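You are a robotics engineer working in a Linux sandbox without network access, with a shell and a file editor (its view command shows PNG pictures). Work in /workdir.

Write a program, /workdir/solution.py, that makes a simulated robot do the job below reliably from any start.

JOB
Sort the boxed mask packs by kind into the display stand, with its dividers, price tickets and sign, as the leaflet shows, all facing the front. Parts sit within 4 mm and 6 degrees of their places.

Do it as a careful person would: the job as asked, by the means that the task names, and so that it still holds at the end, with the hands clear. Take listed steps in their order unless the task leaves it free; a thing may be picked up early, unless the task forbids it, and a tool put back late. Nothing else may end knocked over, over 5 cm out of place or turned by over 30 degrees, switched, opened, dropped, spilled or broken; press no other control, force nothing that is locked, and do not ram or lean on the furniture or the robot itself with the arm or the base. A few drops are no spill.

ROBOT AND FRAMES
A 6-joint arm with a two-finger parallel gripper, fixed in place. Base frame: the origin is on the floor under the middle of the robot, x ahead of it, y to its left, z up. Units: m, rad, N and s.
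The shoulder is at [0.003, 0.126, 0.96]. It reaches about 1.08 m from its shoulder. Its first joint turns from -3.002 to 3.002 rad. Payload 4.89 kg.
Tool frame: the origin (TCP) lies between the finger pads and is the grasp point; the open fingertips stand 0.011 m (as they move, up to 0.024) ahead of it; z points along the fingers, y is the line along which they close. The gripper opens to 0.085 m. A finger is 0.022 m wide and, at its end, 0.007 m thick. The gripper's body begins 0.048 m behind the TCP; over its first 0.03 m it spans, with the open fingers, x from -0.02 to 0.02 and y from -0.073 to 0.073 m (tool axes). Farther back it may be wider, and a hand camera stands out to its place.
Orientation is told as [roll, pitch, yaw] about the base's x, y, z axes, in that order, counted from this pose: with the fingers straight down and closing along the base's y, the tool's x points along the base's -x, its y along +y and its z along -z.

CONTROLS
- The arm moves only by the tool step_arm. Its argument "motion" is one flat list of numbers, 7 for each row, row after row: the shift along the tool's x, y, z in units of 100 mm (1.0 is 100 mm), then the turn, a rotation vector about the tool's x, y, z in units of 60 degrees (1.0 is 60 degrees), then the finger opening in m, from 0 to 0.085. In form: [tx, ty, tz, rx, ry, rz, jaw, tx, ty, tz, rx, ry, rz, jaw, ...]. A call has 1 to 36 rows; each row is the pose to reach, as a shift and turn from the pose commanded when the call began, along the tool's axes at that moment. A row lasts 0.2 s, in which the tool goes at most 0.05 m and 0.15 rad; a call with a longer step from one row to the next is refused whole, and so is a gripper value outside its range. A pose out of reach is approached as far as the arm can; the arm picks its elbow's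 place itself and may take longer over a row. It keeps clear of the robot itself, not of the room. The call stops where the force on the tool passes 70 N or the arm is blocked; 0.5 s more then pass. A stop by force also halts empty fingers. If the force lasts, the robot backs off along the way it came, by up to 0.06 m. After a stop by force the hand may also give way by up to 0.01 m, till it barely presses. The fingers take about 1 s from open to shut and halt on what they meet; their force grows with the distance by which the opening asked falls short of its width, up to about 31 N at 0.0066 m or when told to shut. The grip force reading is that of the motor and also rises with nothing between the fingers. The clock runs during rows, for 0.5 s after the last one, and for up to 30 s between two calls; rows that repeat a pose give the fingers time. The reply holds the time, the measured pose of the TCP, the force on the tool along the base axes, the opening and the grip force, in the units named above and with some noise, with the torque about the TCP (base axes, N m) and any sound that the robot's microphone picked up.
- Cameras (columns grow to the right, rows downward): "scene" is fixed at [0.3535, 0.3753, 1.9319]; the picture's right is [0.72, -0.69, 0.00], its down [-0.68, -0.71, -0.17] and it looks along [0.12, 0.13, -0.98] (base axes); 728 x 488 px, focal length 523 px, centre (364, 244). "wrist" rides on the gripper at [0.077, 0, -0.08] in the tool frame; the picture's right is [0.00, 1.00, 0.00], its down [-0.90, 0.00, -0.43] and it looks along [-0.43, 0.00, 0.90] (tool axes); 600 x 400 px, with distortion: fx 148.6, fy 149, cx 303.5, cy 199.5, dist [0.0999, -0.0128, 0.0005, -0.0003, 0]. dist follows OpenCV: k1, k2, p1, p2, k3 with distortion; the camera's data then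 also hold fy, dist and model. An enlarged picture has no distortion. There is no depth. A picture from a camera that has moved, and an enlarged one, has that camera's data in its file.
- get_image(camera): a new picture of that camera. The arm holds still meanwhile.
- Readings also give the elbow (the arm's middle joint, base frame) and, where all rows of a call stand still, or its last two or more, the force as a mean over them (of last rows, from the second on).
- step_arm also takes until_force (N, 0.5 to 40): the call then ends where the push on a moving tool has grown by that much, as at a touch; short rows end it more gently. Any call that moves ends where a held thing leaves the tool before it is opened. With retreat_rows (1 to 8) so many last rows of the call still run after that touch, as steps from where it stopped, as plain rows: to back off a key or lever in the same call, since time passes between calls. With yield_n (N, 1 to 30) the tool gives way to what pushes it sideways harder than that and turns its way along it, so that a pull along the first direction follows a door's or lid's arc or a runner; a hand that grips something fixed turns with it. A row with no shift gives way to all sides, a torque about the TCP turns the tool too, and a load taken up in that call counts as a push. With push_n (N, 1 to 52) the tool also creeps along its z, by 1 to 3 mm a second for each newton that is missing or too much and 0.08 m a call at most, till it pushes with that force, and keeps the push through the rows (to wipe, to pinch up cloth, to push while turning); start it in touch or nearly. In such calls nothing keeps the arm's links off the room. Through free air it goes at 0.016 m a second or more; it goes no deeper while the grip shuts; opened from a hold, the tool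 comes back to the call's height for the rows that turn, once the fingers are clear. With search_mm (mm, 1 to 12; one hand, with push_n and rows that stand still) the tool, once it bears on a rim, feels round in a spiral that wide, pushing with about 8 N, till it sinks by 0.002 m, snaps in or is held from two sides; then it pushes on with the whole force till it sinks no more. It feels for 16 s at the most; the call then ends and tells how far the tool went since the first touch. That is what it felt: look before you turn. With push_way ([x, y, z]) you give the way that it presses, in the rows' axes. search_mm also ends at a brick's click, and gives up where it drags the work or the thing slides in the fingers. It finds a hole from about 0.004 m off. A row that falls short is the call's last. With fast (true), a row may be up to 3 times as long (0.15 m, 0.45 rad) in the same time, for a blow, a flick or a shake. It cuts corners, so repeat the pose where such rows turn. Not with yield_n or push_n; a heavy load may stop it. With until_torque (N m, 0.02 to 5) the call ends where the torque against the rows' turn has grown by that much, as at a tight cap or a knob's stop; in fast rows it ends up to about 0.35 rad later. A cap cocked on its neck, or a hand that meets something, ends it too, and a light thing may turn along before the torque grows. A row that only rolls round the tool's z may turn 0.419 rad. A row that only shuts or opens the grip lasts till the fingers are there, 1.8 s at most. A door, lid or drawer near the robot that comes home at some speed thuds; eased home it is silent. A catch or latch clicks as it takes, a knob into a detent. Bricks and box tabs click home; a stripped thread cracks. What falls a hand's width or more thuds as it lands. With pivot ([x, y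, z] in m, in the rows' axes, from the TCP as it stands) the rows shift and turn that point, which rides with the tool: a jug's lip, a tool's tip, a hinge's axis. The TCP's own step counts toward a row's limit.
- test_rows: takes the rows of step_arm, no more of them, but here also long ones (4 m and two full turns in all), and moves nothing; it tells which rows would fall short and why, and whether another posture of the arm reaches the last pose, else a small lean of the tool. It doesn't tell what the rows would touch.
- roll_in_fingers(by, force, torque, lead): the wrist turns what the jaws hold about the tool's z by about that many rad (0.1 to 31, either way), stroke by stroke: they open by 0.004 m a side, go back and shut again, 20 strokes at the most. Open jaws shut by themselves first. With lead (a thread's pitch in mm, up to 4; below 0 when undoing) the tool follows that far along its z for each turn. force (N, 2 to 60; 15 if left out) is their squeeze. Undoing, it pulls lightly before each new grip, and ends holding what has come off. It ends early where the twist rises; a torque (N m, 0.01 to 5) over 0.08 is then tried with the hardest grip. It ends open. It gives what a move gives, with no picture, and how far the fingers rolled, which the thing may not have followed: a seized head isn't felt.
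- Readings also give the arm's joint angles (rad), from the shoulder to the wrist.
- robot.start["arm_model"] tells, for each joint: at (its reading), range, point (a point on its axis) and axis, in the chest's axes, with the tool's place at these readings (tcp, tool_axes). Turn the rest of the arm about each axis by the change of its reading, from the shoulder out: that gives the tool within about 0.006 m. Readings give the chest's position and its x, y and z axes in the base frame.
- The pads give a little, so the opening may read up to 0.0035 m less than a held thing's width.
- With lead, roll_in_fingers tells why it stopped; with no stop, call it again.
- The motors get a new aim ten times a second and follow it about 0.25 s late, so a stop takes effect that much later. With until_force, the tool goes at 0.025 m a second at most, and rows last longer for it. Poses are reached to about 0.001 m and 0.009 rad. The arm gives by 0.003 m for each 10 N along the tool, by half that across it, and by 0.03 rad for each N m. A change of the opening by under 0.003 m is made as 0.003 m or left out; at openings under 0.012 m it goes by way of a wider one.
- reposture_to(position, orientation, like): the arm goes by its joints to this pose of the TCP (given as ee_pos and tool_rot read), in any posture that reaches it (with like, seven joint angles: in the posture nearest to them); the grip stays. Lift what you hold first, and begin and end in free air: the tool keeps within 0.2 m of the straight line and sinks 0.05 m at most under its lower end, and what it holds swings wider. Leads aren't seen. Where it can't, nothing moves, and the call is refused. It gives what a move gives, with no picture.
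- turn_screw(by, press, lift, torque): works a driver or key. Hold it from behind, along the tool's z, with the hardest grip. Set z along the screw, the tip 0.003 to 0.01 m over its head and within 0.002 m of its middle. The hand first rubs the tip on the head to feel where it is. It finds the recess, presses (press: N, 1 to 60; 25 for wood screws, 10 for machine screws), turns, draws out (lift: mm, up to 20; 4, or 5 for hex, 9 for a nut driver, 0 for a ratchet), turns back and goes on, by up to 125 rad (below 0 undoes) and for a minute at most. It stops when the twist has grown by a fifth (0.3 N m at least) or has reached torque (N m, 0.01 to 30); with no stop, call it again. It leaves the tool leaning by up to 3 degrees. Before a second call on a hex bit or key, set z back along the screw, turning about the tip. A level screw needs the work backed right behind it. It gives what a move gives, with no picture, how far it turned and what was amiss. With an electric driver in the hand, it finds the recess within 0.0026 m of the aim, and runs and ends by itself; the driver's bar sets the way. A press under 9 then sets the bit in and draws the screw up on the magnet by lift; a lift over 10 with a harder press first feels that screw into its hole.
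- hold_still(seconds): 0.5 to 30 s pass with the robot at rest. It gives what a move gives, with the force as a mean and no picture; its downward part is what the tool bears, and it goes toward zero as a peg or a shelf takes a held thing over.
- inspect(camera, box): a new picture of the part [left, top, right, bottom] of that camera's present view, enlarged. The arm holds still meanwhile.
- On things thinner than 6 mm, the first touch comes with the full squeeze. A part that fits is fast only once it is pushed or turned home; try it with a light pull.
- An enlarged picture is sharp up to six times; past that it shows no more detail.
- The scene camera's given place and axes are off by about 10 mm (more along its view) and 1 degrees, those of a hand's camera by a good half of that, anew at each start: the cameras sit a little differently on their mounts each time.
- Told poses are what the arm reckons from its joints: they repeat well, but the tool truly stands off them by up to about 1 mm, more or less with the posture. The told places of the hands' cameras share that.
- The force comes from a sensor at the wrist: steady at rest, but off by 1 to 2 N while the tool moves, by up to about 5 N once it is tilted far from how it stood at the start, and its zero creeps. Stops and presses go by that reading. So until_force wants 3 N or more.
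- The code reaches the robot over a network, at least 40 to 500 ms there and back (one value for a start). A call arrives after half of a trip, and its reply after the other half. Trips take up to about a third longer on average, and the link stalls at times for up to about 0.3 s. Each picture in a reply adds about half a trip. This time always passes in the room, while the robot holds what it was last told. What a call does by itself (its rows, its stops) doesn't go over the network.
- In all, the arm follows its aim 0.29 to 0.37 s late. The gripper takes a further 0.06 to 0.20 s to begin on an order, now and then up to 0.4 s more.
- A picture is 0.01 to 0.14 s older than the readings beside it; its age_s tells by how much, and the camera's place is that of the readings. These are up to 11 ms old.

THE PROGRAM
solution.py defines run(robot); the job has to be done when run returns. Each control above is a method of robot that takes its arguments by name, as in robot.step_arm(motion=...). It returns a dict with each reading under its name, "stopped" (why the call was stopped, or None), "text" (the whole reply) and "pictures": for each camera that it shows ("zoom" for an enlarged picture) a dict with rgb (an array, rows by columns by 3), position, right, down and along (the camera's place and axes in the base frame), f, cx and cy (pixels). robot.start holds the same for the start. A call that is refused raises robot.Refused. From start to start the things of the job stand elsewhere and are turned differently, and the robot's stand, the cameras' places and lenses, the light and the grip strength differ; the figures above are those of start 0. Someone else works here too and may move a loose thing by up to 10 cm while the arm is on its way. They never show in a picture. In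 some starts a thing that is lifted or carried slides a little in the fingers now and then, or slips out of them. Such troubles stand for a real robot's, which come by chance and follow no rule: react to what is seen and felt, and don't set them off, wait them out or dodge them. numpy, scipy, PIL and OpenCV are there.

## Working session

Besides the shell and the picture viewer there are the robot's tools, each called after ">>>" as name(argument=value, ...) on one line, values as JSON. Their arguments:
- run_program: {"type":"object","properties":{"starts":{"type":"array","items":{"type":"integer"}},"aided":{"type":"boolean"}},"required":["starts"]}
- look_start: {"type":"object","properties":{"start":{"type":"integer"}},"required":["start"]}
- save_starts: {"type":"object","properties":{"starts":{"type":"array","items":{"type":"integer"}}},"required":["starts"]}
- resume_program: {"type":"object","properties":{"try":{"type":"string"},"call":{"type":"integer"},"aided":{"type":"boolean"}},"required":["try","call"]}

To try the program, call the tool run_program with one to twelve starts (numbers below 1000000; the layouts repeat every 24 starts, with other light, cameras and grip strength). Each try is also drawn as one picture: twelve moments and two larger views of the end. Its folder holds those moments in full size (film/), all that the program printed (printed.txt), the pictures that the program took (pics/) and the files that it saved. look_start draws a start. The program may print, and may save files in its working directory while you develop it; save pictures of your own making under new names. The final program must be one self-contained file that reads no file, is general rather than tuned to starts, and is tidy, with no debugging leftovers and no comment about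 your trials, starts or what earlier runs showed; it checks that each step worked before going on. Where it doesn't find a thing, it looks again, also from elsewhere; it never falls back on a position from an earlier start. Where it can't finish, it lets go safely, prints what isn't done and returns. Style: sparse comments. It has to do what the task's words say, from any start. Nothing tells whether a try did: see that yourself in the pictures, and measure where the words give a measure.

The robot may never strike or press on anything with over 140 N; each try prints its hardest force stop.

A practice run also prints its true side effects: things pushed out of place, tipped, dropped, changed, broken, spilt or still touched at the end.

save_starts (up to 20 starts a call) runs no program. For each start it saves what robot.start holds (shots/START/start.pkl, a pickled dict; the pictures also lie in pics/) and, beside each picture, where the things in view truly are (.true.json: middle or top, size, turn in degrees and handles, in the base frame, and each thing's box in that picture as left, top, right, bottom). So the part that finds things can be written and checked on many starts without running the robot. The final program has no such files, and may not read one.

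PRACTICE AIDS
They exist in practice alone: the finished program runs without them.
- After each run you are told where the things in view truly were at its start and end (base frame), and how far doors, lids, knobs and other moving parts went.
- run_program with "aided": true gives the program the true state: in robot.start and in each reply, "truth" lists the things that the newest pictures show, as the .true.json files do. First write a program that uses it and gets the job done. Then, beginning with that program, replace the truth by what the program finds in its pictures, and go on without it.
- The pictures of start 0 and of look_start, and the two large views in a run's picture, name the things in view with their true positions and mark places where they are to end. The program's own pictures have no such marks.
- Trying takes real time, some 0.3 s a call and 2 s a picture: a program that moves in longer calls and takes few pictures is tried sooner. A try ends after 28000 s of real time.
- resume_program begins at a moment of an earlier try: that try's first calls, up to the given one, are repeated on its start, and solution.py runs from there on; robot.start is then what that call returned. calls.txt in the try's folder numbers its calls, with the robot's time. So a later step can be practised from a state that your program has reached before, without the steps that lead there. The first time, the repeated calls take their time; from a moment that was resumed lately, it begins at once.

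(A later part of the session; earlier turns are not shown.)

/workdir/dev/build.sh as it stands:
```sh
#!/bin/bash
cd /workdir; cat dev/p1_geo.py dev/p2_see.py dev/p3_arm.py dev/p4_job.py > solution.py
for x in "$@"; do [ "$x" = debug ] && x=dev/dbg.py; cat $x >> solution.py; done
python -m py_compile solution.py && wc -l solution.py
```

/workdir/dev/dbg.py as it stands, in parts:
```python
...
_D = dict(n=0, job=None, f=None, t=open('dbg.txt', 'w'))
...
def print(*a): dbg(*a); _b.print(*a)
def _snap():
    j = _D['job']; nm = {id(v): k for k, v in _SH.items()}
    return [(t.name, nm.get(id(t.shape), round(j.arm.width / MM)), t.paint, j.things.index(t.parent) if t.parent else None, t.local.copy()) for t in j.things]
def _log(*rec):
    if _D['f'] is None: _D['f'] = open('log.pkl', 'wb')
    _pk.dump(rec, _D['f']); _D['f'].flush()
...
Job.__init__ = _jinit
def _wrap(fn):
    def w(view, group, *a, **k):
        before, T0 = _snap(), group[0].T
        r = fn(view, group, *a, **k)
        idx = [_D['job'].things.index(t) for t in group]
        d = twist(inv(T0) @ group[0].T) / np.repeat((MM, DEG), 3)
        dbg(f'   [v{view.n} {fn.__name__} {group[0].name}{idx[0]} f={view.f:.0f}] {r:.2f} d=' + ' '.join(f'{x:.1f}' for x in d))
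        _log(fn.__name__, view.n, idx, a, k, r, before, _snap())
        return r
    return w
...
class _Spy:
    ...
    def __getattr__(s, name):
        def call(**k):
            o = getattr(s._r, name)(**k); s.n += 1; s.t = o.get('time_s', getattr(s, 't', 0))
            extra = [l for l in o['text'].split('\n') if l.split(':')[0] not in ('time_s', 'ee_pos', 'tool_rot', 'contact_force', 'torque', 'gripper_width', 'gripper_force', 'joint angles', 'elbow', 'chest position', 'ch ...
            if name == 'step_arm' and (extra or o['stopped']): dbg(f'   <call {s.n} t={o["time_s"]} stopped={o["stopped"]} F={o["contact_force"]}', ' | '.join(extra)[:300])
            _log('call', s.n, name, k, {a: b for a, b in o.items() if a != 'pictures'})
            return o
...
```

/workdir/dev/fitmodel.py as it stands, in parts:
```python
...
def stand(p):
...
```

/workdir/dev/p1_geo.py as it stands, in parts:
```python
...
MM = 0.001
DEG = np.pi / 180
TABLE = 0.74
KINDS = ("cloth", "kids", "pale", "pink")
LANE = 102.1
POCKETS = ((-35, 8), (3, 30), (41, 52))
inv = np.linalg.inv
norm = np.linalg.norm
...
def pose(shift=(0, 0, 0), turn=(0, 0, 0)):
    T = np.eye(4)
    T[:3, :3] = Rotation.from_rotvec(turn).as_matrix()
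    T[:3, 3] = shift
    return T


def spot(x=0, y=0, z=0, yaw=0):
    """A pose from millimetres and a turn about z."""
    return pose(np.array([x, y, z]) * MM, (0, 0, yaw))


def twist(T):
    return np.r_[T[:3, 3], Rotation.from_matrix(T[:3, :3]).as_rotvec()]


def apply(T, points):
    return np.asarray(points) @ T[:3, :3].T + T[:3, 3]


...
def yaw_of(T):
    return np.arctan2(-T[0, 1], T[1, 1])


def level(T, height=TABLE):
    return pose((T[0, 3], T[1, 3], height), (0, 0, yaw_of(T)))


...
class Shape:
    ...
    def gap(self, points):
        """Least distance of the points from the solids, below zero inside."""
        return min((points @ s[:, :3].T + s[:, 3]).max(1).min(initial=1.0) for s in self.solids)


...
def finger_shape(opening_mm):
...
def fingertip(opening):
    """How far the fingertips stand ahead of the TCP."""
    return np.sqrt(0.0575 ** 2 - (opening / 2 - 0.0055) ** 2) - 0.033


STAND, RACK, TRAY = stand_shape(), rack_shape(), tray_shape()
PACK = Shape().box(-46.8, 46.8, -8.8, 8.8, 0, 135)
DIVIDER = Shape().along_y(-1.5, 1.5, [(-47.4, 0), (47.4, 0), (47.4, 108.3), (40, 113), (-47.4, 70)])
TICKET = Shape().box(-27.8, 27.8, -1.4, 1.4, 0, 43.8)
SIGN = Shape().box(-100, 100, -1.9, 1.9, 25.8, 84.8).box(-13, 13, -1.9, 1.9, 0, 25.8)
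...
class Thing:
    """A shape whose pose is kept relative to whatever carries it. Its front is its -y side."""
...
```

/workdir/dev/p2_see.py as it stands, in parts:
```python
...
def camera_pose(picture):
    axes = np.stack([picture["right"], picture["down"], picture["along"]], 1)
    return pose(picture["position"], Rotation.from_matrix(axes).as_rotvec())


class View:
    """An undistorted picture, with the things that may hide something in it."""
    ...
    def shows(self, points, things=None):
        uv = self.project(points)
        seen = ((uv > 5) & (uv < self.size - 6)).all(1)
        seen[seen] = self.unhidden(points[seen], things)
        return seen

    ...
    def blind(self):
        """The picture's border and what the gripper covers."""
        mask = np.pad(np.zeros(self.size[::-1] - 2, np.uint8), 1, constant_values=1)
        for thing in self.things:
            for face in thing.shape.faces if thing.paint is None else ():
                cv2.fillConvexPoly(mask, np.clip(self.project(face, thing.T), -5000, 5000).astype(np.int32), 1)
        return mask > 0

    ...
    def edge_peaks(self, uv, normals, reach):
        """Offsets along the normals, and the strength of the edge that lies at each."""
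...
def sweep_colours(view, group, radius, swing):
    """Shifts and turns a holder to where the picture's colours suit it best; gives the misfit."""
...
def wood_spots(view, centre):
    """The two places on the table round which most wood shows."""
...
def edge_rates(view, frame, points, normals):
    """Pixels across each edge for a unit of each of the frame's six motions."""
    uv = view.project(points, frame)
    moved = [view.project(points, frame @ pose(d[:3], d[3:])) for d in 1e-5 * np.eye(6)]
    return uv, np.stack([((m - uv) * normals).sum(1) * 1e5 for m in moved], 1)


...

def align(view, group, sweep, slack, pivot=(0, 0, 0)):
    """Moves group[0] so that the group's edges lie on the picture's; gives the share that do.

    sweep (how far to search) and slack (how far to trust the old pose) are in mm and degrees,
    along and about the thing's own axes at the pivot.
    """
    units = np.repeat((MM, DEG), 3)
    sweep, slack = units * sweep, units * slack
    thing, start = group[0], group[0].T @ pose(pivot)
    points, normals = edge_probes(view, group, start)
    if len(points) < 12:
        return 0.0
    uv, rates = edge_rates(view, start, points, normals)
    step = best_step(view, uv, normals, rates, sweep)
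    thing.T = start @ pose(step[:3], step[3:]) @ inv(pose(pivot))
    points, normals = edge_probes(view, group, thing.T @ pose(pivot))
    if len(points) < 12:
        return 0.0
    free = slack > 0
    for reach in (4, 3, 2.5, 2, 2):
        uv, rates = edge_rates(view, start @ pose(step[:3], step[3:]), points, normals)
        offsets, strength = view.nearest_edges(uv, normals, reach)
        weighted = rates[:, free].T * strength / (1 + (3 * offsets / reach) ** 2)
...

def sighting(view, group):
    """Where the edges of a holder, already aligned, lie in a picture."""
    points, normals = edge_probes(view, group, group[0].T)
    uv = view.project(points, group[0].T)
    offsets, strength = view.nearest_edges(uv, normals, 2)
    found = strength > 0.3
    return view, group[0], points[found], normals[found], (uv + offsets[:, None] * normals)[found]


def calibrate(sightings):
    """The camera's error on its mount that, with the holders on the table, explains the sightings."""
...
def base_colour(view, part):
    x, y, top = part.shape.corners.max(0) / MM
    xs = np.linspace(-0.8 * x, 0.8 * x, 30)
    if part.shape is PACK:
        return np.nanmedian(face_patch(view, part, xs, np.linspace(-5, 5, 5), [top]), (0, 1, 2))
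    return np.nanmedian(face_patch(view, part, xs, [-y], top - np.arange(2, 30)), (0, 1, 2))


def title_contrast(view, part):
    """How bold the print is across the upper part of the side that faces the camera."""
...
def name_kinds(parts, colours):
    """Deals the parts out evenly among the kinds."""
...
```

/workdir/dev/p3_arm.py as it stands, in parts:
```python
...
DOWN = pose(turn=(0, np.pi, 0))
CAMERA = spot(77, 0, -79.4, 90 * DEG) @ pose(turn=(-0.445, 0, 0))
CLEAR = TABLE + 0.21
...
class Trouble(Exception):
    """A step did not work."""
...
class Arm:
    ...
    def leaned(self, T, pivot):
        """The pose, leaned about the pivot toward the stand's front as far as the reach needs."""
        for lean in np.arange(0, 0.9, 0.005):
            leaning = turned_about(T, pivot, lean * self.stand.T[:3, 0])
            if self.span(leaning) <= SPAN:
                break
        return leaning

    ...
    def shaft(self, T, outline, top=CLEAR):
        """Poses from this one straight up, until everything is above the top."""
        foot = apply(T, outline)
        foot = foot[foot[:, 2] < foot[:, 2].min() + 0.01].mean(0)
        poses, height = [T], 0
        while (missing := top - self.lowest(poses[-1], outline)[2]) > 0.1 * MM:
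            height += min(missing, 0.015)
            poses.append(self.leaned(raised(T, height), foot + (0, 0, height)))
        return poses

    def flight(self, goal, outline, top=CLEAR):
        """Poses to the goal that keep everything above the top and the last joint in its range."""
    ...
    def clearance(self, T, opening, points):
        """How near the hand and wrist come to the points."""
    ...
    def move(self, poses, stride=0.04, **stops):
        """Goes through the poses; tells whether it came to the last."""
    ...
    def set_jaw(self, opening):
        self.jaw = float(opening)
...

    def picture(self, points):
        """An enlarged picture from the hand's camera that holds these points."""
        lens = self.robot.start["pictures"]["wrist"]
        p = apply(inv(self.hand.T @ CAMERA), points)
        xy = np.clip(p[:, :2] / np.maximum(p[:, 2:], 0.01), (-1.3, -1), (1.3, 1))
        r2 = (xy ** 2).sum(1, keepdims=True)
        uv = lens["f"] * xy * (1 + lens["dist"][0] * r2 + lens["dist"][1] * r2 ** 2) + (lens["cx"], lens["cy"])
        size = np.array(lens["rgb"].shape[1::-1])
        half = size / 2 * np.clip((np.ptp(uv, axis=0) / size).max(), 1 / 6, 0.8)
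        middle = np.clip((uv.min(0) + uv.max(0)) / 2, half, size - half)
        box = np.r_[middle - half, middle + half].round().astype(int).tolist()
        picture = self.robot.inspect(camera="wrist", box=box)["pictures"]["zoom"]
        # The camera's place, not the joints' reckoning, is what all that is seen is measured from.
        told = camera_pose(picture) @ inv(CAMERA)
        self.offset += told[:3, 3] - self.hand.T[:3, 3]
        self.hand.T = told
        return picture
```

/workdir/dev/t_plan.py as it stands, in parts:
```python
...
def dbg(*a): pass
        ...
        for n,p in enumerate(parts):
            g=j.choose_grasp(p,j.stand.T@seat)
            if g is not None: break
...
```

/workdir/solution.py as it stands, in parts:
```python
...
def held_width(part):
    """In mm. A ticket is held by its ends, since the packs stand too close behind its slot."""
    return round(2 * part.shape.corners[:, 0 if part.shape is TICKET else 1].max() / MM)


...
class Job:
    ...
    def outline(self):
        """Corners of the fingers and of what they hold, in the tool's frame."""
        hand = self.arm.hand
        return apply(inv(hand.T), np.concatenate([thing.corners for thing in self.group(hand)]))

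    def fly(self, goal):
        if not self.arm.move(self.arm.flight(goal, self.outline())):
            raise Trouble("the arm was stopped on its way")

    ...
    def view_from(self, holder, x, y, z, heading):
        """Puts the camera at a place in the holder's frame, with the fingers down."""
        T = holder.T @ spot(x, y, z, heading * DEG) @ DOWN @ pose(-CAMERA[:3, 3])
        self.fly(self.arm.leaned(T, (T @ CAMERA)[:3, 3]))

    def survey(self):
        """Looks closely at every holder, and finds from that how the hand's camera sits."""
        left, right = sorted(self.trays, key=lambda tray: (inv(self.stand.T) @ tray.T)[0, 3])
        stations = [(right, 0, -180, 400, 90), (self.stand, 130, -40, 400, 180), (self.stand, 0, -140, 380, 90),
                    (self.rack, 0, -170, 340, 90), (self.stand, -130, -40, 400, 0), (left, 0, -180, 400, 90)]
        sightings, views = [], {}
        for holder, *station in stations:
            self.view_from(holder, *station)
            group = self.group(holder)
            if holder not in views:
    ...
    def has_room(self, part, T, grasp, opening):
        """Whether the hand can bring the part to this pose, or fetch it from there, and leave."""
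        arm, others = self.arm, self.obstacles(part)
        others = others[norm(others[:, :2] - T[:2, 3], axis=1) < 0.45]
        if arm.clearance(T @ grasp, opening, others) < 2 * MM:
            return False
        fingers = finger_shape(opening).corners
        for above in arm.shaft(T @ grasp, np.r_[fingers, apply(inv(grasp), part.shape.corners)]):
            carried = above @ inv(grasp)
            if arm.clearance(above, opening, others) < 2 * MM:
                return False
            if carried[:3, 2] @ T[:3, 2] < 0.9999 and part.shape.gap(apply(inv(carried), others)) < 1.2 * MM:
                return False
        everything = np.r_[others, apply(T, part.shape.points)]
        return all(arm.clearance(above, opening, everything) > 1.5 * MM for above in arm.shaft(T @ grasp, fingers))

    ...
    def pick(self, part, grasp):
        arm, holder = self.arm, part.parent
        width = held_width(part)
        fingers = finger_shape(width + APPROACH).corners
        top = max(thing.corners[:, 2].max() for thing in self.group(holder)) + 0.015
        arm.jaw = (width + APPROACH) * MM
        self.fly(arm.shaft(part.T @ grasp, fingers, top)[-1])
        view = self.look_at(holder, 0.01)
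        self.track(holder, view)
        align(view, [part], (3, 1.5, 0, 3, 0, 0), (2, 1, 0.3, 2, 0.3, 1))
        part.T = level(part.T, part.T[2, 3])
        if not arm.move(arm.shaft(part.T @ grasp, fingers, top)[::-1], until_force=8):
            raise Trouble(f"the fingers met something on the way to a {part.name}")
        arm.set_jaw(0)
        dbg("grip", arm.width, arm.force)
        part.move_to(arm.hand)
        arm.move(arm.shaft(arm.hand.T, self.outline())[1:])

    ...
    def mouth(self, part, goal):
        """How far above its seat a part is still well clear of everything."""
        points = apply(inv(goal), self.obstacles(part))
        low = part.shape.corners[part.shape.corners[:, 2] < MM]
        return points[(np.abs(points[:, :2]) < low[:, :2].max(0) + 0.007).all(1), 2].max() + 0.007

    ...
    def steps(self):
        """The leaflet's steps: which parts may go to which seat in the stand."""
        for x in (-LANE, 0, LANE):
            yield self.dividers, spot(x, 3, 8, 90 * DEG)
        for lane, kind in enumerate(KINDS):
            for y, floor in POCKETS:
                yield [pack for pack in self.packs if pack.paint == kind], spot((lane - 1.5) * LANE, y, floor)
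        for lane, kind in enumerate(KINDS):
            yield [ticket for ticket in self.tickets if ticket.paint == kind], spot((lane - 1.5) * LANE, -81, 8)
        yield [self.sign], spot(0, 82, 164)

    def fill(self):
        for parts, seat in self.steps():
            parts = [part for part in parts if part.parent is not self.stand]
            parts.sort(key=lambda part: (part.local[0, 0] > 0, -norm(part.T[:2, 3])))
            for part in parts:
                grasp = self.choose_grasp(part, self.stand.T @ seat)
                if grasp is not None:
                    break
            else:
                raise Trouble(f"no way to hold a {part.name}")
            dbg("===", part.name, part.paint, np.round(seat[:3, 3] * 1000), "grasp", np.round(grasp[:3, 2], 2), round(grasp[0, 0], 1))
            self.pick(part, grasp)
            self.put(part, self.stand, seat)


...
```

```bash
cd /workdir; python - <<'E'
import re
def sub(path, old, new, count=1):
    s=open(path).read(); assert old in s, (path, old); open(path,'w').write(s.replace(old,new,count))
p='dev/p2_see.py'
sub(p,'''            for face in thing.shape.faces if thing.paint is None else ():
''','''            for face in thing.shape.faces if (thing.parent or thing).name == "hand" else ():
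''')
sub(p,'"""The picture\'s border and what the gripper covers."""','"""The picture\'s border and what the gripper and its load cover."""')
sub(p,'def align(view, group, sweep, slack, pivot=(0, 0, 0)):','def align(view, group, sweep, slack, pivot=np.eye(4)):')
sub(p,'''    along and about the thing's own axes at the pivot.''','''    along and about the axes of the pivot, a frame given in the thing's own.''')
s=open(p).read().replace('@ pose(pivot)','@ pivot').replace('inv(pose(pivot))','inv(pivot)'); open(p,'w').write(s)
sub(p,'''def sighting(view, group):''','''def snap_corners(view, part, frame, sweep):
    """Lays the corners of a held part's plain, narrow side on the first steps in colour, going outward."""
    sweep = np.repeat((MM, DEG), 3) * sweep
    ends = apply(inv(frame) @ part.T, np.array(part.shape.edges))
    across = np.abs(ends[:, 0, 1] - ends[:, 1, 1]) > 2 * MM
    points = np.unique(ends[across].mean(1).round(5), axis=0)
    points = points[(points[:, 0] > 0.015) & view.shows(apply(frame, points))]
    normals = np.tile((0.0, -1.0), (len(points), 1))
    uv, rates = edge_rates(view, frame, points, normals)
    offsets = []
    for i, reach in enumerate(np.abs(rates) @ sweep):
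        places, strength = view.edge_peaks(uv[i:i + 1], normals[:1], reach + 3)
        strength = np.clip((strength[0] - 0.35) / 0.3, 0, 1)
        merit = 1.7 * strength - 0.7 * np.cumsum(strength) - 0.3 * (places[0] / (reach + 3)) ** 2
        offsets.append(places[0, merit.argmax()] if strength[merit.argmax()] else 0.0)
    scaled = rates * sweep
    step = sweep * (scaled.T @ np.linalg.solve(scaled @ scaled.T + np.eye(len(points)), offsets))
    part.T = frame @ pose(step[:3], step[3:]) @ inv(frame) @ part.T


def sighting(view, group):''')
p='dev/p3_arm.py'
sub(p,'height += min(missing, 0.015)','height += min(missing, 0.025)')
sub(p,'np.clip((np.ptp(uv, axis=0) / size).max(), 1 / 6, 0.8)','np.clip(1.12 * (np.ptp(uv, axis=0) / size).max(), 1 / 6, 0.8)')
sub(p,'(-1.3, -1), (1.3, 1))','(-1.3, -1.1), (1.3, 1.1))')
E
cat > dev/p4_job.py <<'E'


# The job

APPROACH, RELEASE = 12, 8
TRIES = 4


def padded(points, margin):
    return np.concatenate([points + margin * np.array(d) for d in ((1, 1, 0), (1, -1, 0), (-1, 1, 0), (-1, -1, 0))])


def held_width(part):
    """In mm. A ticket is held by its ends, since the packs stand too close behind its slot."""
    return round(2 * part.shape.corners[:, 0 if part.shape is TICKET else 1].max() / MM)


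def grasps(part):
    """Tool poses in the part's frame, the most upright first. Off its middle, the camera sees its foot."""
    to_pad = DOWN @ pose((0, 0, 0.019 - fingertip(held_width(part) * MM)))
    tilts = sorted(np.arange(-7, 8) * 0.15, key=abs)
    if part.shape is TICKET:
        options = [spot(0, 0, 43) @ pose(turn=(tilt, 0, 0)) @ spot(yaw=90 * DEG) for tilt in (0, 0.15, 0.3)]
    elif part.shape is DIVIDER:
        options = [spot(-17, 0, 75) @ pose(turn=(0, tilt, 0)) for tilt in tilts]
    else:
        z, aside = (123, 0) if part.shape is PACK else (73, 45)
        options = [spot(42 * np.sin(tilt) - aside * np.cos(heading), 0, z) @ pose(turn=(0, tilt, 0)) @ spot(yaw=heading)
                   for tilt in tilts for heading in ((0, np.pi) if tilt <= 0 else (np.pi, 0))]
    return [option @ to_pad for option in options]


class Job:
    def __init__(self, robot):
        self.stand, self.rack = Thing("stand", STAND, "stand"), Thing("rack", RACK, "rack")
        self.robot, self.arm, self.mount = robot, Arm(robot, self.stand), np.eye(4)
        self.trays = [Thing("tray", TRAY, "wood") for _ in range(2)]
        self.holders = [self.stand, self.rack, *self.trays]
        self.dividers = [Thing("divider", DIVIDER, "divider", self.rack, spot(x, 0, 7)) for x in (-120, 0, 120)]
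        self.tickets = [Thing("ticket", TICKET, "any", self.rack, spot(x, -38, 7)) for x in (-135, -45, 45, 135)]
        self.sign = Thing("sign", SIGN, "sign", self.rack, spot(0, 38, 9))
        self.packs = [Thing("pack", PACK, "any", tray, spot(0, 43 * slot, 4))
                      for tray in self.trays for slot in np.arange(-2.5, 3)]
        self.parts = [*self.dividers, *self.packs, *self.tickets, self.sign]
        self.things = [self.arm.hand, *self.holders, *self.parts]

    def group(self, holder):
        return [holder] + [part for part in self.parts if part.parent is holder]

    def outline(self):
        """Corners of the fingers and of what they hold, in the tool's frame."""
        hand = self.arm.hand
        return apply(inv(hand.T), np.concatenate([thing.corners for thing in self.group(hand)]))

    def fly(self, goal):
        if not self.arm.move(self.arm.flight(goal, self.outline())):
            raise Trouble("the arm was stopped on its way")

    def rise(self, top=CLEAR):
        if not self.arm.move(self.arm.shaft(self.arm.hand.T, self.outline(), top)[1:]):
            raise Trouble("the arm was stopped on its way up")

    def look(self, points):
        return View(self.arm.picture(points), self.things, self.mount)

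    def look_at(self, holder, margin):
        return self.look(padded(np.concatenate([thing.corners for thing in self.group(holder)]), margin))

    def find_from_above(self, side):
        camera = camera_pose(self.robot.start["pictures"]["scene"])
        aim = camera[:3, 3] + camera[:3, 2] * (TABLE - camera[2, 3]) / camera[2, 2]
        bearing = np.arctan2(aim[1], aim[0]) + side * 60 * DEG
        self.fly(spot(420 * np.cos(bearing), 420 * np.sin(bearing), 1080, bearing) @ DOWN)
        view = View(self.robot.get_image(camera="scene")["pictures"]["scene"], self.holders + self.parts)
        places = list(wood_spots(view, aim))
        middle = np.mean(places, 0)
        misfits = []
        for holder, place, radius in zip(self.holders, [middle, middle, *places], (0.25, 0.3, 0.11, 0.11)):
            holder.T = pose(place, (0, 0, np.arctan2(middle[1], middle[0]) - 90 * DEG))
            misfits.append(sweep_colours(view, self.group(holder), radius, 42 * DEG))
        dbg("scene", np.round(misfits, 2))
        return max(misfits) < 0.34

    def view_from(self, holder, x, y, z, heading):
        """Puts the camera at a place in the holder's frame, with the fingers down."""
        T = holder.T @ spot(x, y, z, heading * DEG) @ DOWN @ pose(-CAMERA[:3, 3])
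        self.fly(self.arm.shaft(self.arm.leaned(T, (T @ CAMERA)[:3, 3]), self.outline())[-1])

    def survey(self):
        """Looks closely at every holder, and finds from that how the hand's camera sits."""
        left, right = sorted(self.trays, key=lambda tray: (inv(self.stand.T) @ tray.T)[0, 3])
        stations = [(right, 0, -180, 400, 90), (self.stand, 130, -40, 400, 180), (self.stand, 0, -140, 380, 90),
                    (self.rack, 0, -170, 340, 90), (self.stand, -130, -40, 400, 0), (left, 0, -180, 400, 90)]
        sightings, views = [], {}
        for holder, *station in stations:
            self.view_from(holder, *station)
            group = self.group(holder)
            if holder not in views:
                sweep_colours(self.look_at(holder, 0.05), group, 0.13, 18 * DEG)
                self.view_from(holder, *station)
            views[holder] = view = self.look_at(holder, 0.01)
            sweep_colours(view, group, 0.024, 6 * DEG)
            align(view, group, (8, 8, 6 if sightings else 22, 0, 0, 2), (10, 10, 10, 1.5, 1.5, 3))
            align(view, group, (3, 3, 3, 0, 0, 0.5), (10, 10, 10, 1.5, 1.5, 3))
            sightings.append(sighting(view, group))
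            holder.T = level(holder.T)
            self.mount, error = calibrate(sightings)
        dbg("mount", np.round(twist(self.mount) * 1000, 1), "error", np.round(error, 2))
        for view in views.values():
            view.things = self.holders + self.parts
        for parts in (self.packs, self.tickets):
            name_kinds(parts, [base_colour(views[part.parent], part) for part in parts])
        contrasts = [title_contrast(views[pack.parent], pack) for pack in self.packs]
        dbg([(pack.paint, round(float(c), 3)) for pack, c in zip(self.packs, contrasts)])
        for pack, contrast in zip(self.packs, contrasts):
            if contrast < 0.04:
                pack.local = pack.local @ spot(yaw=np.pi)
        dbg([ticket.paint for ticket in self.tickets])

    def track(self, holder, view):
        """Whether the holder still stands about where it stood; corrects its pose."""
        before = holder.T = level(holder.T)
        if align(view, self.group(holder), (4, 4, 0, 0, 0, 1), (4, 4, 1, 0.2, 0.2, 1)) > 0.55:
            return True
        holder.T = before
        return False

    def find_again(self, holder):
        """Looks for a holder that someone has moved."""
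        print(f"looking again for the {holder.name}")
        for station in ((0, -160, 420, 90), (0, -160, 400, 90), (130, -40, 420, 180), (-130, -40, 420, 0)):
            self.view_from(holder, *station)
            holder.T = level(holder.T)
            sweep_colours(self.look_at(holder, 0.09), self.group(holder), 0.13, 36 * DEG)
            view = self.look_at(holder, 0.01)
            align(view, self.group(holder), (8, 8, 0, 0, 0, 2), (10, 10, 1, 0.2, 0.2, 3))
            if self.track(holder, view):
                return
        raise Trouble(f"the {holder.name} can't be found")

    def obstacles(self, *but):
        return np.concatenate([apply(t.T, t.shape.points) for t in self.holders + self.parts if t not in but])

    def has_room(self, part, T, grasp, opening):
        """Whether the hand can bring the part to this pose, or fetch it from there, and leave."""
        arm, others = self.arm, self.obstacles(part)
        others = others[norm(others[:, :2] - T[:2, 3], axis=1) < 0.45]
        if arm.clearance(T @ grasp, opening, others) < 2 * MM:
            return False
        fingers = finger_shape(opening).corners
        for above in arm.shaft(T @ grasp, np.r_[fingers, apply(inv(grasp), part.shape.corners)]):
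            carried = above @ inv(grasp)
            if arm.clearance(above, opening, others) < 2 * MM:
                return False
            if carried[:3, 2] @ T[:3, 2] < 0.9999 and part.shape.gap(apply(inv(carried), others)) < 1.2 * MM:
                return False
        everything = np.r_[others, apply(T, part.shape.points)]
        return all(arm.clearance(above, opening, everything) > 1.5 * MM for above in arm.shaft(T @ grasp, fingers))

    def choose_grasp(self, part, start, goal):
        width = held_width(part)
        for grasp in grasps(part):
            if self.has_room(part, goal, grasp, width + RELEASE) and self.has_room(part, start, grasp, width + APPROACH):
                return grasp
        return None

    def holds(self, part):
        return abs(self.arm.width / MM - held_width(part)) < 1.6

    def pick(self, part, grasp):
        arm, holder = self.arm, part.parent
        width = held_width(part)
        fingers = finger_shape(width + APPROACH).corners
        top = max(thing.corners[:, 2].max() for thing in self.group(holder)) + 0.015
        arm.jaw = (width + APPROACH) * MM
        self.fly(arm.shaft(part.T @ grasp, fingers, top)[-1])
        view = self.look_at(holder, 0)
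        if not self.track(holder, view):
            self.find_again(holder)
            raise Trouble(f"the {holder.name} had been moved")
        if part.shape in (PACK, TICKET):
            align(view, [part], (3, 1.5, 0, 3, 0, 0), (2, 1, 0.3, 2, 0.3, 1))
        target = level(part.T, part.T[2, 3]) @ grasp
        if not arm.move(arm.shaft(target, fingers, top)[::-1], until_force=8):
            raise Trouble(f"the fingers met something on the way to a {part.name}")
        # Packs and tickets get a light squeeze: the full one cracks a pack.
        arm.set_jaw(max(width - 4.5, 0) * MM)
        dbg("grip", arm.width, arm.force)
        if not self.holds(part):
            arm.set_jaw((width + APPROACH) * MM)
            raise Trouble(f"the fingers missed a {part.name}")
        off = twist(inv(arm.hand.T) @ part.T @ grasp) * (1, 0, 1, 0, 1, 0)
        part.parent, part.local = arm.hand, pose(off[:3], off[3:]) @ inv(grasp)
        self.rise()

    def check_hold(self, part, view):
        """Finds how the part has slid in the fingers."""
        before = part.local
        if part.shape is not TICKET:
            snap_corners(view, part, self.arm.hand.T, (6, 0, 6, 0, 4, 0))
        sweep = (6, 0, 6, 0, 5, 0) if part.shape is TICKET else (0.5, 0, 0.5, 0, 0.3, 0)
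        if align(view, [part], sweep, (2, 0.7, 2, 0.3, 2, 0.3), inv(part.local)) < 0.4:
            part.local = before

    def mouth(self, part, goal):
        """How far above its seat a part is still well clear of everything."""
        points = apply(inv(goal), self.obstacles(part))
        low = part.shape.corners[part.shape.corners[:, 2] < MM]
        return points[(np.abs(points[:, :2]) < low[:, :2].max(0) + 0.012).all(1), 2].max() + 0.015

    def put(self, part, holder, seat):
        arm = self.arm
        while True:
            self.fly(arm.shaft(holder.T @ seat @ inv(part.local), self.outline())[-1])
            if self.track(holder, self.look(padded((holder.T @ seat)[None, :3, 3], 0.12))):
                break
            self.find_again(holder)
        for attempt in range(TRIES):
            goal = holder.T @ seat
            top = goal[2, 3] + self.mouth(part, goal)
            hover = arm.shaft(goal @ inv(part.local), self.outline(), top)[-1]
            if not arm.move([hover] if attempt else arm.shaft(hover, self.outline())[::-1]):
                raise Trouble("the arm was stopped on its way down")
            corners = part.corners[apply(inv(arm.hand.T), part.corners)[:, 0] > (-1 if part.shape is TICKET else 0)]
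            view = self.look(np.r_[padded(corners, 0.012), padded(goal[None, :3, 3], 0.04)])
            self.check_hold(part, view)
            self.track(holder, view)
            goal = holder.T @ seat
            shaft = arm.shaft(goal @ inv(part.local), self.outline(), top)
            arm.move(shaft[::-1], stride=0.0035, until_force=8 if part.shape is PACK else 14)
            if not self.holds(part):
                raise Trouble(f"a {part.name} slipped out")
            short = part.T[2, 3] - goal[2, 3]
            dbg("seated", np.round(twist(inv(goal) @ part.T) / np.repeat((MM, DEG), 3), 1), arm.force)
            if short < (0.005 if part.shape is TICKET else 0.015):
                break
            self.rise(top)
        else:
            raise Trouble(f"a {part.name} won't go in")
        arm.set_jaw((held_width(part) + RELEASE) * MM)
        part.parent, part.local = holder, seat
        self.fly(pose(holder.T[:3, :3] @ ((0.06, 0, 0) if part.shape is DIVIDER else (0, -0.06, 0)))
                 @ arm.shaft(arm.hand.T, self.outline())[-1])
        view = self.look(padded(part.corners, 0.05))
        self.track(holder, view)
        align(view, [part], (4, 3, 4, 3, 0, 0), (3, 3, 3, 3, 2, 2))
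        part.local = seat

    def transfer(self, part, holder, seat):
        for _ in range(TRIES):
            home = part.parent, part.local
            try:
                grasp = self.choose_grasp(part, level(part.T, part.T[2, 3]), holder.T @ seat)
                if grasp is None:
                    raise Trouble(f"no way to hold a {part.name}")
                dbg("===", part.name, part.paint, np.round(seat[:3, 3] * 1000), "grasp", np.round(grasp[:3, 2], 2), round(grasp[0, 0], 1))
                self.pick(part, grasp)
                return self.put(part, holder, seat)
            except Trouble as trouble:
                print(trouble)
                if part.parent is self.arm.hand:
                    if self.holds(part):
                        raise
                    part.parent, part.local = home
                    self.rise()
                    self.view_from(part.parent, part.local[0, 3] / MM, part.local[1, 3] / MM - 130, 330, 90)
                    view = self.look(padded(part.corners, 0.1))
                    self.track(part.parent, view)
                    if align(view, [part], (6, 2, 6, 4, 5, 0), (3, 2, 3, 3, 3, 1)) < 0.6:
                        raise Trouble(f"a {part.name} is lost")
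                self.rise()
        raise Trouble(f"a {part.name} could not be placed")

    def steps(self):
        """The leaflet's steps: which parts may go to which seat in the stand."""
        for x in (-LANE, 0, LANE):
            yield self.dividers, spot(x, 3, 8, 90 * DEG)
        for lane, kind in enumerate(KINDS):
            for y, floor in POCKETS:
                yield [pack for pack in self.packs if pack.paint == kind], spot((lane - 1.5) * LANE, y, floor)
        for lane, kind in enumerate(KINDS):
            yield [ticket for ticket in self.tickets if ticket.paint == kind], spot((lane - 1.5) * LANE, -81, 10)
        yield [self.sign], spot(0, 82, 164)

    def fill(self):
        for parts, seat in self.steps():
            parts = [part for part in parts if part.parent is not self.stand]
            parts.sort(key=lambda part: (part.local[0, 0] > 0, -norm(part.T[:2, 3])))
            for part in parts:
                if self.choose_grasp(part, level(part.T, part.T[2, 3]), self.stand.T @ seat) is not None:
                    break
            self.transfer(part, self.stand, seat)


def run(robot):
    job = Job(robot)
    job.find_from_above(-1) or job.find_from_above(1)
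    job.survey()
    job.fill()
E
sed -i 's/j.choose_grasp(p,j.stand.T@seat)/j.choose_grasp(p,p.T,j.stand.T@seat)/' dev/t_plan.py
python - <<'E'
s=open('/workdir/dev/dbg.py').read()
s=s.replace('''def _wrap(fn):''','''_TN = dict(stand='display stand', rack='rack', tray='tray', divider='divider', ticket='ticket', sign='mask sign', pack='pack')
def terr(t, truth=None):
    truth = truth or _D.get('truth') or []
    c = (t.shape.corners.min(0) + t.shape.corners.max(0)) / 2; T = t.T; w = apply(T, c)
    cand = [x for x in truth if _TN[t.name] in x['name']]
    if not cand: return None
    x = min(cand, key=lambda x: norm(w - x['centre']))
    e = (x['centre'] - w) @ T[:3, :3] / MM
    if norm(e) > 30 and t.parent is not None and t.parent.name != 'hand': return None
    yaw = (x['yaw'] + (90 if t.name == 'divider' else 0) - yaw_of(T) / DEG + 180) % 360 - 180
    return np.r_[e, yaw, x['tilt'], np.arccos(min(T[2, 2], 1)) / DEG]
def ftr(e): return '' if e is None else ' TRUE-EST ' + ' '.join(f'{x:.1f}' for x in e[:4]) + f' tilt {e[4]:.0f}/{e[5]:.1f}'
_sc = snap_corners
def snap_corners(view, part, frame, sweep):
    T0 = part.T; before = _snap(); e = terr(part); _sc(view, part, frame, sweep)
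    d = twist(inv(frame) @ part.T @ inv(T0) @ frame) / np.repeat((MM, DEG), 3)
    dbg(f'   [v{view.n} snap] d=' + ' '.join(f'{x:.1f}' for x in d[::2]), 'before:', ftr(e))
    _log('snap', view.n, [_D['job'].things.index(part)], (frame, sweep), {}, 0, before, _snap())
def _wrap(fn):''')
s=s.replace('''for x in d))
        _log(fn.__name__''','''for x in d) + ftr(terr(group[0])))
        _log(fn.__name__''')
s=s.replace('''            extra = [''','''            _D['truth'] = o.get('truth')
            extra = [''')
s=s.replace('''"joints allow a turn about the tool's z of")]''','''"joints allow a turn about the tool's z of", 'mean force', 'stops so far')]''')
s=s.replace('''stopped={o["stopped"]} F=''','''F=''').replace("[:300])","[:150])")
s+='''
_an = Arm.note
def _note(self, reply):
    _an(self, reply); j = _D['job']
    for p in j.group(self.hand)[1:] if j else []:
        e = terr(p)
        if e is not None and (norm(e[:3]) > 3 or abs(e[4] - e[5]) > 1.5): dbg(f'   HELD t={reply["time_s"]} w={self.width} z={p.T[2,3]-TABLE:.3f}', ftr(e))
Arm.note = _note
'''
open('/workdir/dev/dbg.py','w').write(s)
E
dev/build.sh debug; (python dev/t_plan.py 0 1 2 3 4 5 6 7 8 9 10 11 > tmp/pl1.txt &  python dev/t_plan.py 12 13 14 15 16 17 18 19 20 21 22 23 > tmp/pl2.txt; wait); cat tmp/pl1.txt tmp/pl2.txt
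```

```text
1056 solution.py
0: dL0 dL0 dL0 p3L-1 p5L3 p1R3 p4R2 p0L0 p8R1 p7L0 p2L0 p10L0 p11L0 p9L0 p6L0 tL-1 tL-1 tL-1 tL-1 s!!  3s
1: dL0 dL0 dL0 p3L0 p5L0 p1L0 p4L0 p8L0 p0L0 p7L0 p10L0 p2L0 p11L0 p9L0 p6L0 tL-1 tL-1 tL-1 tL-1 sL0  1s
2: dL0 dL0 dL0 p3L0 p5R3 p1L0 p4L1 p0L0 p8L0 p7L0 p2L0 p10L0 p11L0 p9L0 p6L0 tL-1 tL-1 tL-1 tL-1 sL0  2s
3: dL0 dL0 dL0 p3L0 p5R1 p1L0 p4L0 p8L0 p0L0 p7L0 p10L0 p2L0 p11L0 p9L0 p6L0 tL-1 tL-1 tL-1 tL-1 sL0  1s
4: dL0 dL0 dL0 p3L0 p5L0 p1L0 p4L0 p0L0 p8L0 p7L0 p2L0 p10L0 p11L0 p9L0 p6L0 tL-1 tL-1 tL-1 tL-1 sL0  1s
5: dL0 dL0 dL0 p3L0 p5R1 p1L0 p4L0 p0L0 p8L0 p7L0 p2L0 p10L0 p11L0 p9L0 p6L0 tL-1 tL-1 tL-1 tL-1 sL0  1s
6: dL0 dL0 dL0 p3L0 p5L0 p1L0 p4L0 p8L0 p0L0 p7L0 p10L0 p2L0 p11L0 p9L0 p6L0 tL-1 tL-1 tL-1 tL-1 sL0  1s
7: dL0 dL0 dL0 p3L0 p5R1 p1L0 p4L0 p8L0 p0L0 p7L0 p10L0 p2L0 p11L0 p9L0 p6L0 tL-1 tL-1 tL-1 tL-1 sL0  1s
8: dL0 dL0 dL0 p3L0 p5L0 p1L0 p4L0 p8L0 p0L0 p7L0 p10L0 p2L0 p11L0 p9L0 p6L0 tL-1 tL-1 tL-1 tL-1 sL0  1s
9: dL0 dL0 dL0 p3L0 p5R3 p1L0 p4L1 p0L0 p8L0 p7L0 p2L0 p10L0 p11L0 p9L0 p6L0 tL-1 tL-1 tL-1 tL-1 sL0  2s
10: dL0 dL0 dL0 p3L0 p5R2 p1L0 p4L0 p8L0 p0L0 p7L0 p10L0 p2L0 p11L0 p9L0 p6L0 tL-1 tL-1 tL-1 tL-1 sR0  2s
11: dL0 dL0 dL0 p3L0 p5L0 p1L0 p4L0 p8L0 p0L0 p7L0 p10L0 p2L0 p11L0 p9L0 p6L0 tL-1 tL-1 tL-1 tL-1 sR-1  1s
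12: dL0 dL0 dL0 p3L0 p5R1 p1L0 p4L0 p8L0 p0L0 p7L0 p10L0 p2L0 p11L0 p9L0 p6L0 tL-1 tL-1 tL-1 tL-1 sL0  2s
13: dL0 dL0 dL0 p3L0 p5R3 p1L0 p4R1 p0L0 p8L0 p7L0 p2L0 p10L0 p11L0 p9L0 p6L0 tL-1 tL-1 tL-1 tL-1 sR0  2s
14: dL0 dL0 dL0 p3L0 p5L0 p1L0 p4L0 p8L0 p0L0 p7L0 p10L0 p2L0 p11L0 p9L0 p6L0 tL-1 tL-1 tL-1 tL-1 sL0  1s
15: dL0 dL0 dL0 p3L0 p5L5 p1R3 p4R2 p0L0 p8L0 p7L0 p2L0 p10L0 p11L0 p9L0 p6L0 tL-1 tL-1 tL-1 tL-1 sR4  3s
16: dL0 dL0 dL0 p3L0 p5R1 p1L0 p4L0 p8L0 p0L0 p7L0 p10L0 p2L0 p11L0 p9L0 p6L0 tL-1 tL-1 tL-1 tL-1 sL0  1s
17: dL0 dL0 dL0 p5R5 p1R1 p3!! p4L3 p0L0 p8R1 p7L0 p2L0 p10L0 p11L0 p9L0 p6L0 tL-1 tL-1 tL-1 tL-1 sR3  4s
18: dL0 dL0 dL0 p3L0 p5R2 p1L0 p4R1 p0L0 p8L0 p7L0 p2L0 p10L0 p11L0 p9L0 p6L0 tL-1 tL-1 tL-1 tL-1 sR0  2s
19: dL0 dL0 dL0 p3L0 p5R2 p1L0 p4L0 p0L0 p8L0 p7L0 p2L0 p10L0 p11L0 p9L0 p6L0 tL-1 tL-1 tL-1 tL-1 sR0  2s
20: dL0 dL0 dL0 p3L-1 p5R5 p1R1 p4R2 p0L0 p8L0 p7L0 p2L0 p10L0 p11L0 p9L0 p6L0 tL-1 tL-1 tL-1 tL-1 sR3  2s
21: dL0 dL0 dL0 p3L0 p5R2 p1L0 p4L0 p0L0 p8L0 p7L0 p2L0 p10L0 p11L0 p9L0 p6L0 tL-1 tL-1 tL-1 tL-1 sR0  1s
22: dL0 dL0 dL0 p3L0 p5R2 p1R2 p4L0 p8L0 p0L0 p7L0 p10L0 p2L0 p11L0 p9L0 p6L0 tL-1 tL-1 tL-1 tL-1 s!!  1s
23: dL0 dL0 dL0 p3L0 p5L0 p1L0 p4L0 p0L0 p8L0 p7L0 p2L0 p10L0 p11L0 p9L0 p6L0 tL-1 tL-1 tL-1 tL-1 sL0  1s
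```

>>> run_program(starts=[1,2,3,4], aided=true)

```text
start 1: the program ran to its end; ended at 169 s after 58 calls; force stops 0; side effects: md divider0 is still touched; picture: runs/014_start1/film.png
truly, at the start (base frame, m): mask display stand middle [0.521, 0.551, 0.835], turned -45.0 degrees; lane divider middle [0.301, 0.493, 0.803], turned -132.0 degrees; lane divider middle [0.39, 0.413, 0.803], turned -132.0 degrees; lane divider middle [0.48, 0.333, 0.803], turned -132.0 degrees; black price ticket middle [0.399, 0.354, 0.769], turned -42.0 degrees; green price ticket middle [0.264, 0.474, 0.769], turned -42.0 degrees; white price ticket middle [0.466, 0.295, 0.769], turned -42.0 degrees; pink price ticket middle [0.331, 0.414, 0.769], turned -42.0 degrees; mask sign middle [0.416, 0.441, 0.791], turned -42.0 degrees; boxed kids mask pack middle [0.189, 0.623, 0.811], turned -31.0 degrees; boxed cloth mask pack middle [0.211, 0.66, 0.811], turned -31.0 degrees; boxed pale mask pack middle [0.233, 0.696, 0.811], turned -31.0 degrees; boxed cloth mask pack middle [0.255, 0.733, 0.811], turned 149.0 degrees; boxed kids mask pack middle [0.278, 0.77, 0.811], turned -31.0 degrees; boxed cloth mask pack middle [0.3, 0.807, 0.811], turned -31.0 degrees; boxed pink mask pack middle [0.647, 0.189, 0.811], turned -47.0 degrees
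truly, at the end (base frame, m): mask display stand middle [0.521, 0.551, 0.835], turned -45.0 degrees; lane divider middle [0.524, 0.554, 0.869], turned -45.0 degrees; lane divider middle [0.39, 0.413, 0.803], turned -132.0 degrees; lane divider middle [0.451, 0.625, 0.804], turned -45.0 degrees; black price ticket middle [0.399, 0.354, 0.769], turned -42.0 degrees; green price ticket middle [0.264, 0.474, 0.769], turned -42.0 degrees; white price ticket middle [0.466, 0.295, 0.769], turned -42.0 degrees; pink price ticket middle [0.331, 0.414, 0.769], turned -42.0 degrees; mask sign middle [0.416, 0.441, 0.791], turned -42.0 degrees; boxed kids mask pack middle [0.189, 0.623, 0.811], turned -31.0 degrees; boxed cloth mask pack middle [0.211, 0.66, 0.811], turned -31.0 degrees; boxed pale mask pack middle [0.233, 0.696, 0.811], turned -31.0 degrees; boxed cloth mask pack middle [0.255, 0.733, 0.811], turned 149.0 degrees; boxed kids mask pack middle [0.278, 0.77, 0.811], turned -31.0 degrees; boxed cloth mask pack middle [0.3, 0.807, 0.811], turned -31.0 degrees; boxed pink mask pack middle [0.647, 0.189, 0.811], turned -47.0 degrees
a divider won't go in
Traceback (most recent call last):
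  File "solution.py", line 1046, in run
    try: _run(spy)
         ~~~~^^^^^
  File "solution.py", line 978, in run
    job.fill()
    ~~~~~~~~^^
  File "solution.py", line 971, in fill
    self.transfer(part, self.stand, seat)
    ~~~~~~~~~~~~~^^^^^^^^^^^^^^^^^^^^^^^^
  File "solution.py", line 937, in transfer
    return self.put(part, holder, seat)
           ~~~~~~~~^^^^^^^^^^^^^^^^^^^^
  File "solution.py", line 918, in put
    raise Trouble(f"a {part.name} won't go in")
<run_path>.Trouble: a divider won't go in

real 177s cpu 24s calls 58 views 21 robot time 168.7

start 2: the program ran to its end; ended at 329 s after 148 calls; force stops 0; side effects: md kids1 is still touched; picture: runs/014_start2/film.png
truly, at the start (base frame, m): mask display stand middle [0.382, 0.68, 0.835], turned -42.0 degrees; lane divider middle [0.168, 0.637, 0.803], turned -138.0 degrees; lane divider middle [0.248, 0.547, 0.803], turned -138.0 degrees; lane divider middle [0.328, 0.458, 0.803], turned -138.0 degrees; black price ticket middle [0.25, 0.489, 0.769], turned -48.0 degrees; green price ticket middle [0.129, 0.622, 0.769], turned -48.0 degrees; white price ticket middle [0.31, 0.422, 0.769], turned -48.0 degrees; pink price ticket middle [0.19, 0.556, 0.769], turned -48.0 degrees; mask sign middle [0.276, 0.573, 0.791], turned -48.0 degrees; boxed kids mask pack middle [0.058, 0.776, 0.811], turned -36.0 degrees; boxed cloth mask pack middle [0.083, 0.811, 0.811], turned -36.0 degrees; boxed pale mask pack middle [0.108, 0.846, 0.811], turned -36.0 degrees; boxed cloth mask pack middle [0.133, 0.881, 0.811], turned 144.0 degrees; boxed kids mask pack middle [0.158, 0.916, 0.811], turned -36.0 degrees; boxed cloth mask pack middle [0.184, 0.951, 0.811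], turned -36.0 degrees; boxed pink mask pack middle [0.492, 0.363, 0.811], turned -44.0 degrees
truly, at the end (base frame, m): mask display stand middle [0.382, 0.68, 0.835], turned -42.0 degrees; lane divider middle [0.308, 0.752, 0.804], turned -42.0 degrees; lane divider middle [0.383, 0.682, 0.804], turned -42.0 degrees; lane divider middle [0.459, 0.614, 0.804], turned -42.0 degrees; black price ticket middle [0.25, 0.489, 0.769], turned -48.0 degrees; green price ticket middle [0.129, 0.622, 0.769], turned -48.0 degrees; white price ticket middle [0.31, 0.422, 0.769], turned -48.0 degrees; pink price ticket middle [0.19, 0.556, 0.769], turned -48.0 degrees; mask sign middle [0.276, 0.573, 0.791], turned -48.0 degrees; boxed kids mask pack middle [0.32, 0.688, 0.815], turned 138.0 degrees; boxed cloth mask pack middle [0.294, 0.814, 0.859], turned -42.0 degrees; boxed pale mask pack middle [0.108, 0.846, 0.811], turned -36.0 degrees; boxed cloth mask pack middle [0.268, 0.787, 0.837], turned 138.0 degrees; boxed kids mask pack middle [0.337, 0.724, 0.987], turned -42.0 degrees; boxed cloth mask pack middle [0.244, 0.756, 0.815], turned -42.0 degrees; boxed pink mask pack middle [0.492, 0.363, 0.811], turned -44.0 degrees
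a pack won't go in
Traceback (most recent call last):
  File "solution.py", line 1046, in run
    try: _run(spy)
         ~~~~^^^^^
  File "solution.py", line 978, in run
    job.fill()
    ~~~~~~~~^^
  File "solution.py", line 971, in fill
    self.transfer(part, self.stand, seat)
    ~~~~~~~~~~~~~^^^^^^^^^^^^^^^^^^^^^^^^
  File "solution.py", line 937, in transfer
    return self.put(part, holder, seat)
           ~~~~~~~~^^^^^^^^^^^^^^^^^^^^
  File "solution.py", line 918, in put
    raise Trouble(f"a {part.name} won't go in")
<run_path>.Trouble: a pack won't go in

real 364s cpu 29s calls 148 views 47 robot time 328.6

start 3: the program ran to its end; ended at 194 s after 85 calls; force stops 0; side effects: md cloth1 is still touched; picture: runs/014_start3/film.png
truly, at the start (base frame, m): mask display stand middle [0.528, 0.602, 0.835], turned -42.0 degrees; lane divider middle [0.297, 0.562, 0.803], turned -135.0 degrees; lane divider middle [0.381, 0.476, 0.803], turned -135.0 degrees; lane divider middle [0.466, 0.391, 0.803], turned -135.0 degrees; black price ticket middle [0.386, 0.418, 0.769], turned -45.0 degrees; green price ticket middle [0.259, 0.546, 0.769], turned -45.0 degrees; white price ticket middle [0.449, 0.354, 0.769], turned -45.0 degrees; pink price ticket middle [0.323, 0.482, 0.769], turned -45.0 degrees; mask sign middle [0.408, 0.503, 0.791], turned -45.0 degrees; boxed kids mask pack middle [0.195, 0.713, 0.811], turned -38.0 degrees; boxed cloth mask pack middle [0.222, 0.747, 0.811], turned -38.0 degrees; boxed pale mask pack middle [0.249, 0.78, 0.811], turned -38.0 degrees; boxed cloth mask pack middle [0.276, 0.814, 0.811], turned 142.0 degrees; boxed kids mask pack middle [0.302, 0.848, 0.811], turned -38.0 degrees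; boxed cloth mask pack middle [0.329, 0.881, 0.811], turned -38.0 degrees; boxed pink mask pack middle [0.62, 0.29, 0.811], turned -51.0 degrees
truly, at the end (base frame, m): mask display stand middle [0.528, 0.602, 0.835], turned -42.0 degrees; lane divider middle [0.454, 0.673, 0.804], turned -41.0 degrees; lane divider middle [0.53, 0.604, 0.804], turned -42.0 degrees; lane divider middle [0.606, 0.536, 0.804], turned -42.0 degrees; black price ticket middle [0.386, 0.418, 0.769], turned -45.0 degrees; green price ticket middle [0.259, 0.546, 0.769], turned -45.0 degrees; white price ticket middle [0.449, 0.354, 0.769], turned -45.0 degrees; pink price ticket middle [0.323, 0.482, 0.769], turned -45.0 degrees; mask sign middle [0.408, 0.503, 0.791], turned -45.0 degrees; boxed kids mask pack middle [0.195, 0.713, 0.811], turned -38.0 degrees; boxed cloth mask pack middle [0.222, 0.747, 0.811], turned -38.0 degrees; boxed pale mask pack middle [0.249, 0.78, 0.811], turned -38.0 degrees; boxed cloth mask pack middle [0.41, 0.66, 0.919], turned -42.0 degrees; boxed kids mask pack middle [0.302, 0.848, 0.811], turned -38.0 degrees; boxed cloth mask pack middle [0.329, 0.881, 0.811], turned -38.0 degrees; boxed pink mask pack middle [0.62, 0.29, 0.811], turned -51.0 degrees
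a pack won't go in
Traceback (most recent call last):
  File "solution.py", line 1046, in run
    try: _run(spy)
         ~~~~^^^^^
  File "solution.py", line 978, in run
    job.fill()
    ~~~~~~~~^^
  File "solution.py", line 971, in fill
    self.transfer(part, self.stand, seat)
    ~~~~~~~~~~~~~^^^^^^^^^^^^^^^^^^^^^^^^
  File "solution.py", line 937, in transfer
    return self.put(part, holder, seat)
           ~~~~~~~~^^^^^^^^^^^^^^^^^^^^
  File "solution.py", line 918, in put
    raise Trouble(f"a {part.name} won't go in")
<run_path>.Trouble: a pack won't go in

real 218s cpu 25s calls 85 views 29 robot time 193.9

start 4: the program ran to its end; ended at 203 s after 84 calls; force stops 0; side effects: md cloth2 is still touched; picture: runs/014_start4/film.png
truly, at the start (base frame, m): mask display stand middle [0.417, 0.641, 0.835], turned -52.0 degrees; lane divider middle [0.156, 0.568, 0.803], turned -137.0 degrees; lane divider middle [0.238, 0.481, 0.803], turned -137.0 degrees; lane divider middle [0.321, 0.393, 0.803], turned -137.0 degrees; black price ticket middle [0.242, 0.422, 0.769], turned -47.0 degrees; green price ticket middle [0.118, 0.553, 0.769], turned -47.0 degrees; white price ticket middle [0.303, 0.356, 0.769], turned -47.0 degrees; pink price ticket middle [0.18, 0.487, 0.769], turned -47.0 degrees; mask sign middle [0.266, 0.507, 0.791], turned -47.0 degrees; boxed kids mask pack middle [0.023, 0.733, 0.811], turned -44.0 degrees; boxed cloth mask pack middle [0.053, 0.763, 0.811], turned -44.0 degrees; boxed pale mask pack middle [0.084, 0.794, 0.811], turned -44.0 degrees; boxed cloth mask pack middle [0.114, 0.825, 0.811], turned 136.0 degrees; boxed kids mask pack middle [0.144, 0.855, 0.811], turned -44.0 degrees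; boxed cloth mask pack middle [0.174, 0.886, 0.811], turned -44.0 degrees; boxed pink mask pack middle [0.49, 0.295, 0.811], turned -53.0 degrees
truly, at the end (base frame, m): mask display stand middle [0.417, 0.641, 0.835], turned -52.0 degrees; lane divider middle [0.358, 0.723, 0.805], turned -51.0 degrees; lane divider middle [0.42, 0.644, 0.804], turned -52.0 degrees; lane divider middle [0.483, 0.563, 0.804], turned -52.0 degrees; black price ticket middle [0.242, 0.422, 0.769], turned -47.0 degrees; green price ticket middle [0.118, 0.553, 0.769], turned -47.0 degrees; white price ticket middle [0.303, 0.356, 0.769], turned -47.0 degrees; pink price ticket middle [0.18, 0.487, 0.769], turned -47.0 degrees; mask sign middle [0.266, 0.507, 0.791], turned -47.0 degrees; boxed kids mask pack middle [0.023, 0.733, 0.811], turned -44.0 degrees; boxed cloth mask pack middle [0.053, 0.763, 0.811], turned -44.0 degrees; boxed pale mask pack middle [0.084, 0.794, 0.811], turned -44.0 degrees; boxed cloth mask pack middle [0.114, 0.825, 0.811], turned 136.0 degrees; boxed kids mask pack middle [0.144, 0.855, 0.811], turned -44.0 degrees; boxed cloth mask pack middle [0.31, 0.721, 0.922], turned -52.0 degrees; boxed pink mask pack middle [0.49, 0.295, 0.811], turned -53.0 degrees
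a pack won't go in
Traceback (most recent call last):
  File "solution.py", line 1046, in run
    try: _run(spy)
         ~~~~^^^^^
  File "solution.py", line 978, in run
    job.fill()
    ~~~~~~~~^^
  File "solution.py", line 971, in fill
    self.transfer(part, self.stand, seat)
    ~~~~~~~~~~~~~^^^^^^^^^^^^^^^^^^^^^^^^
  File "solution.py", line 937, in transfer
    return self.put(part, holder, seat)
           ~~~~~~~~^^^^^^^^^^^^^^^^^^^^
  File "solution.py", line 918, in put
    raise Trouble(f"a {part.name} won't go in")
<run_path>.Trouble: a pack won't go in

real 225s cpu 25s calls 84 views 29 robot time 203.3
```

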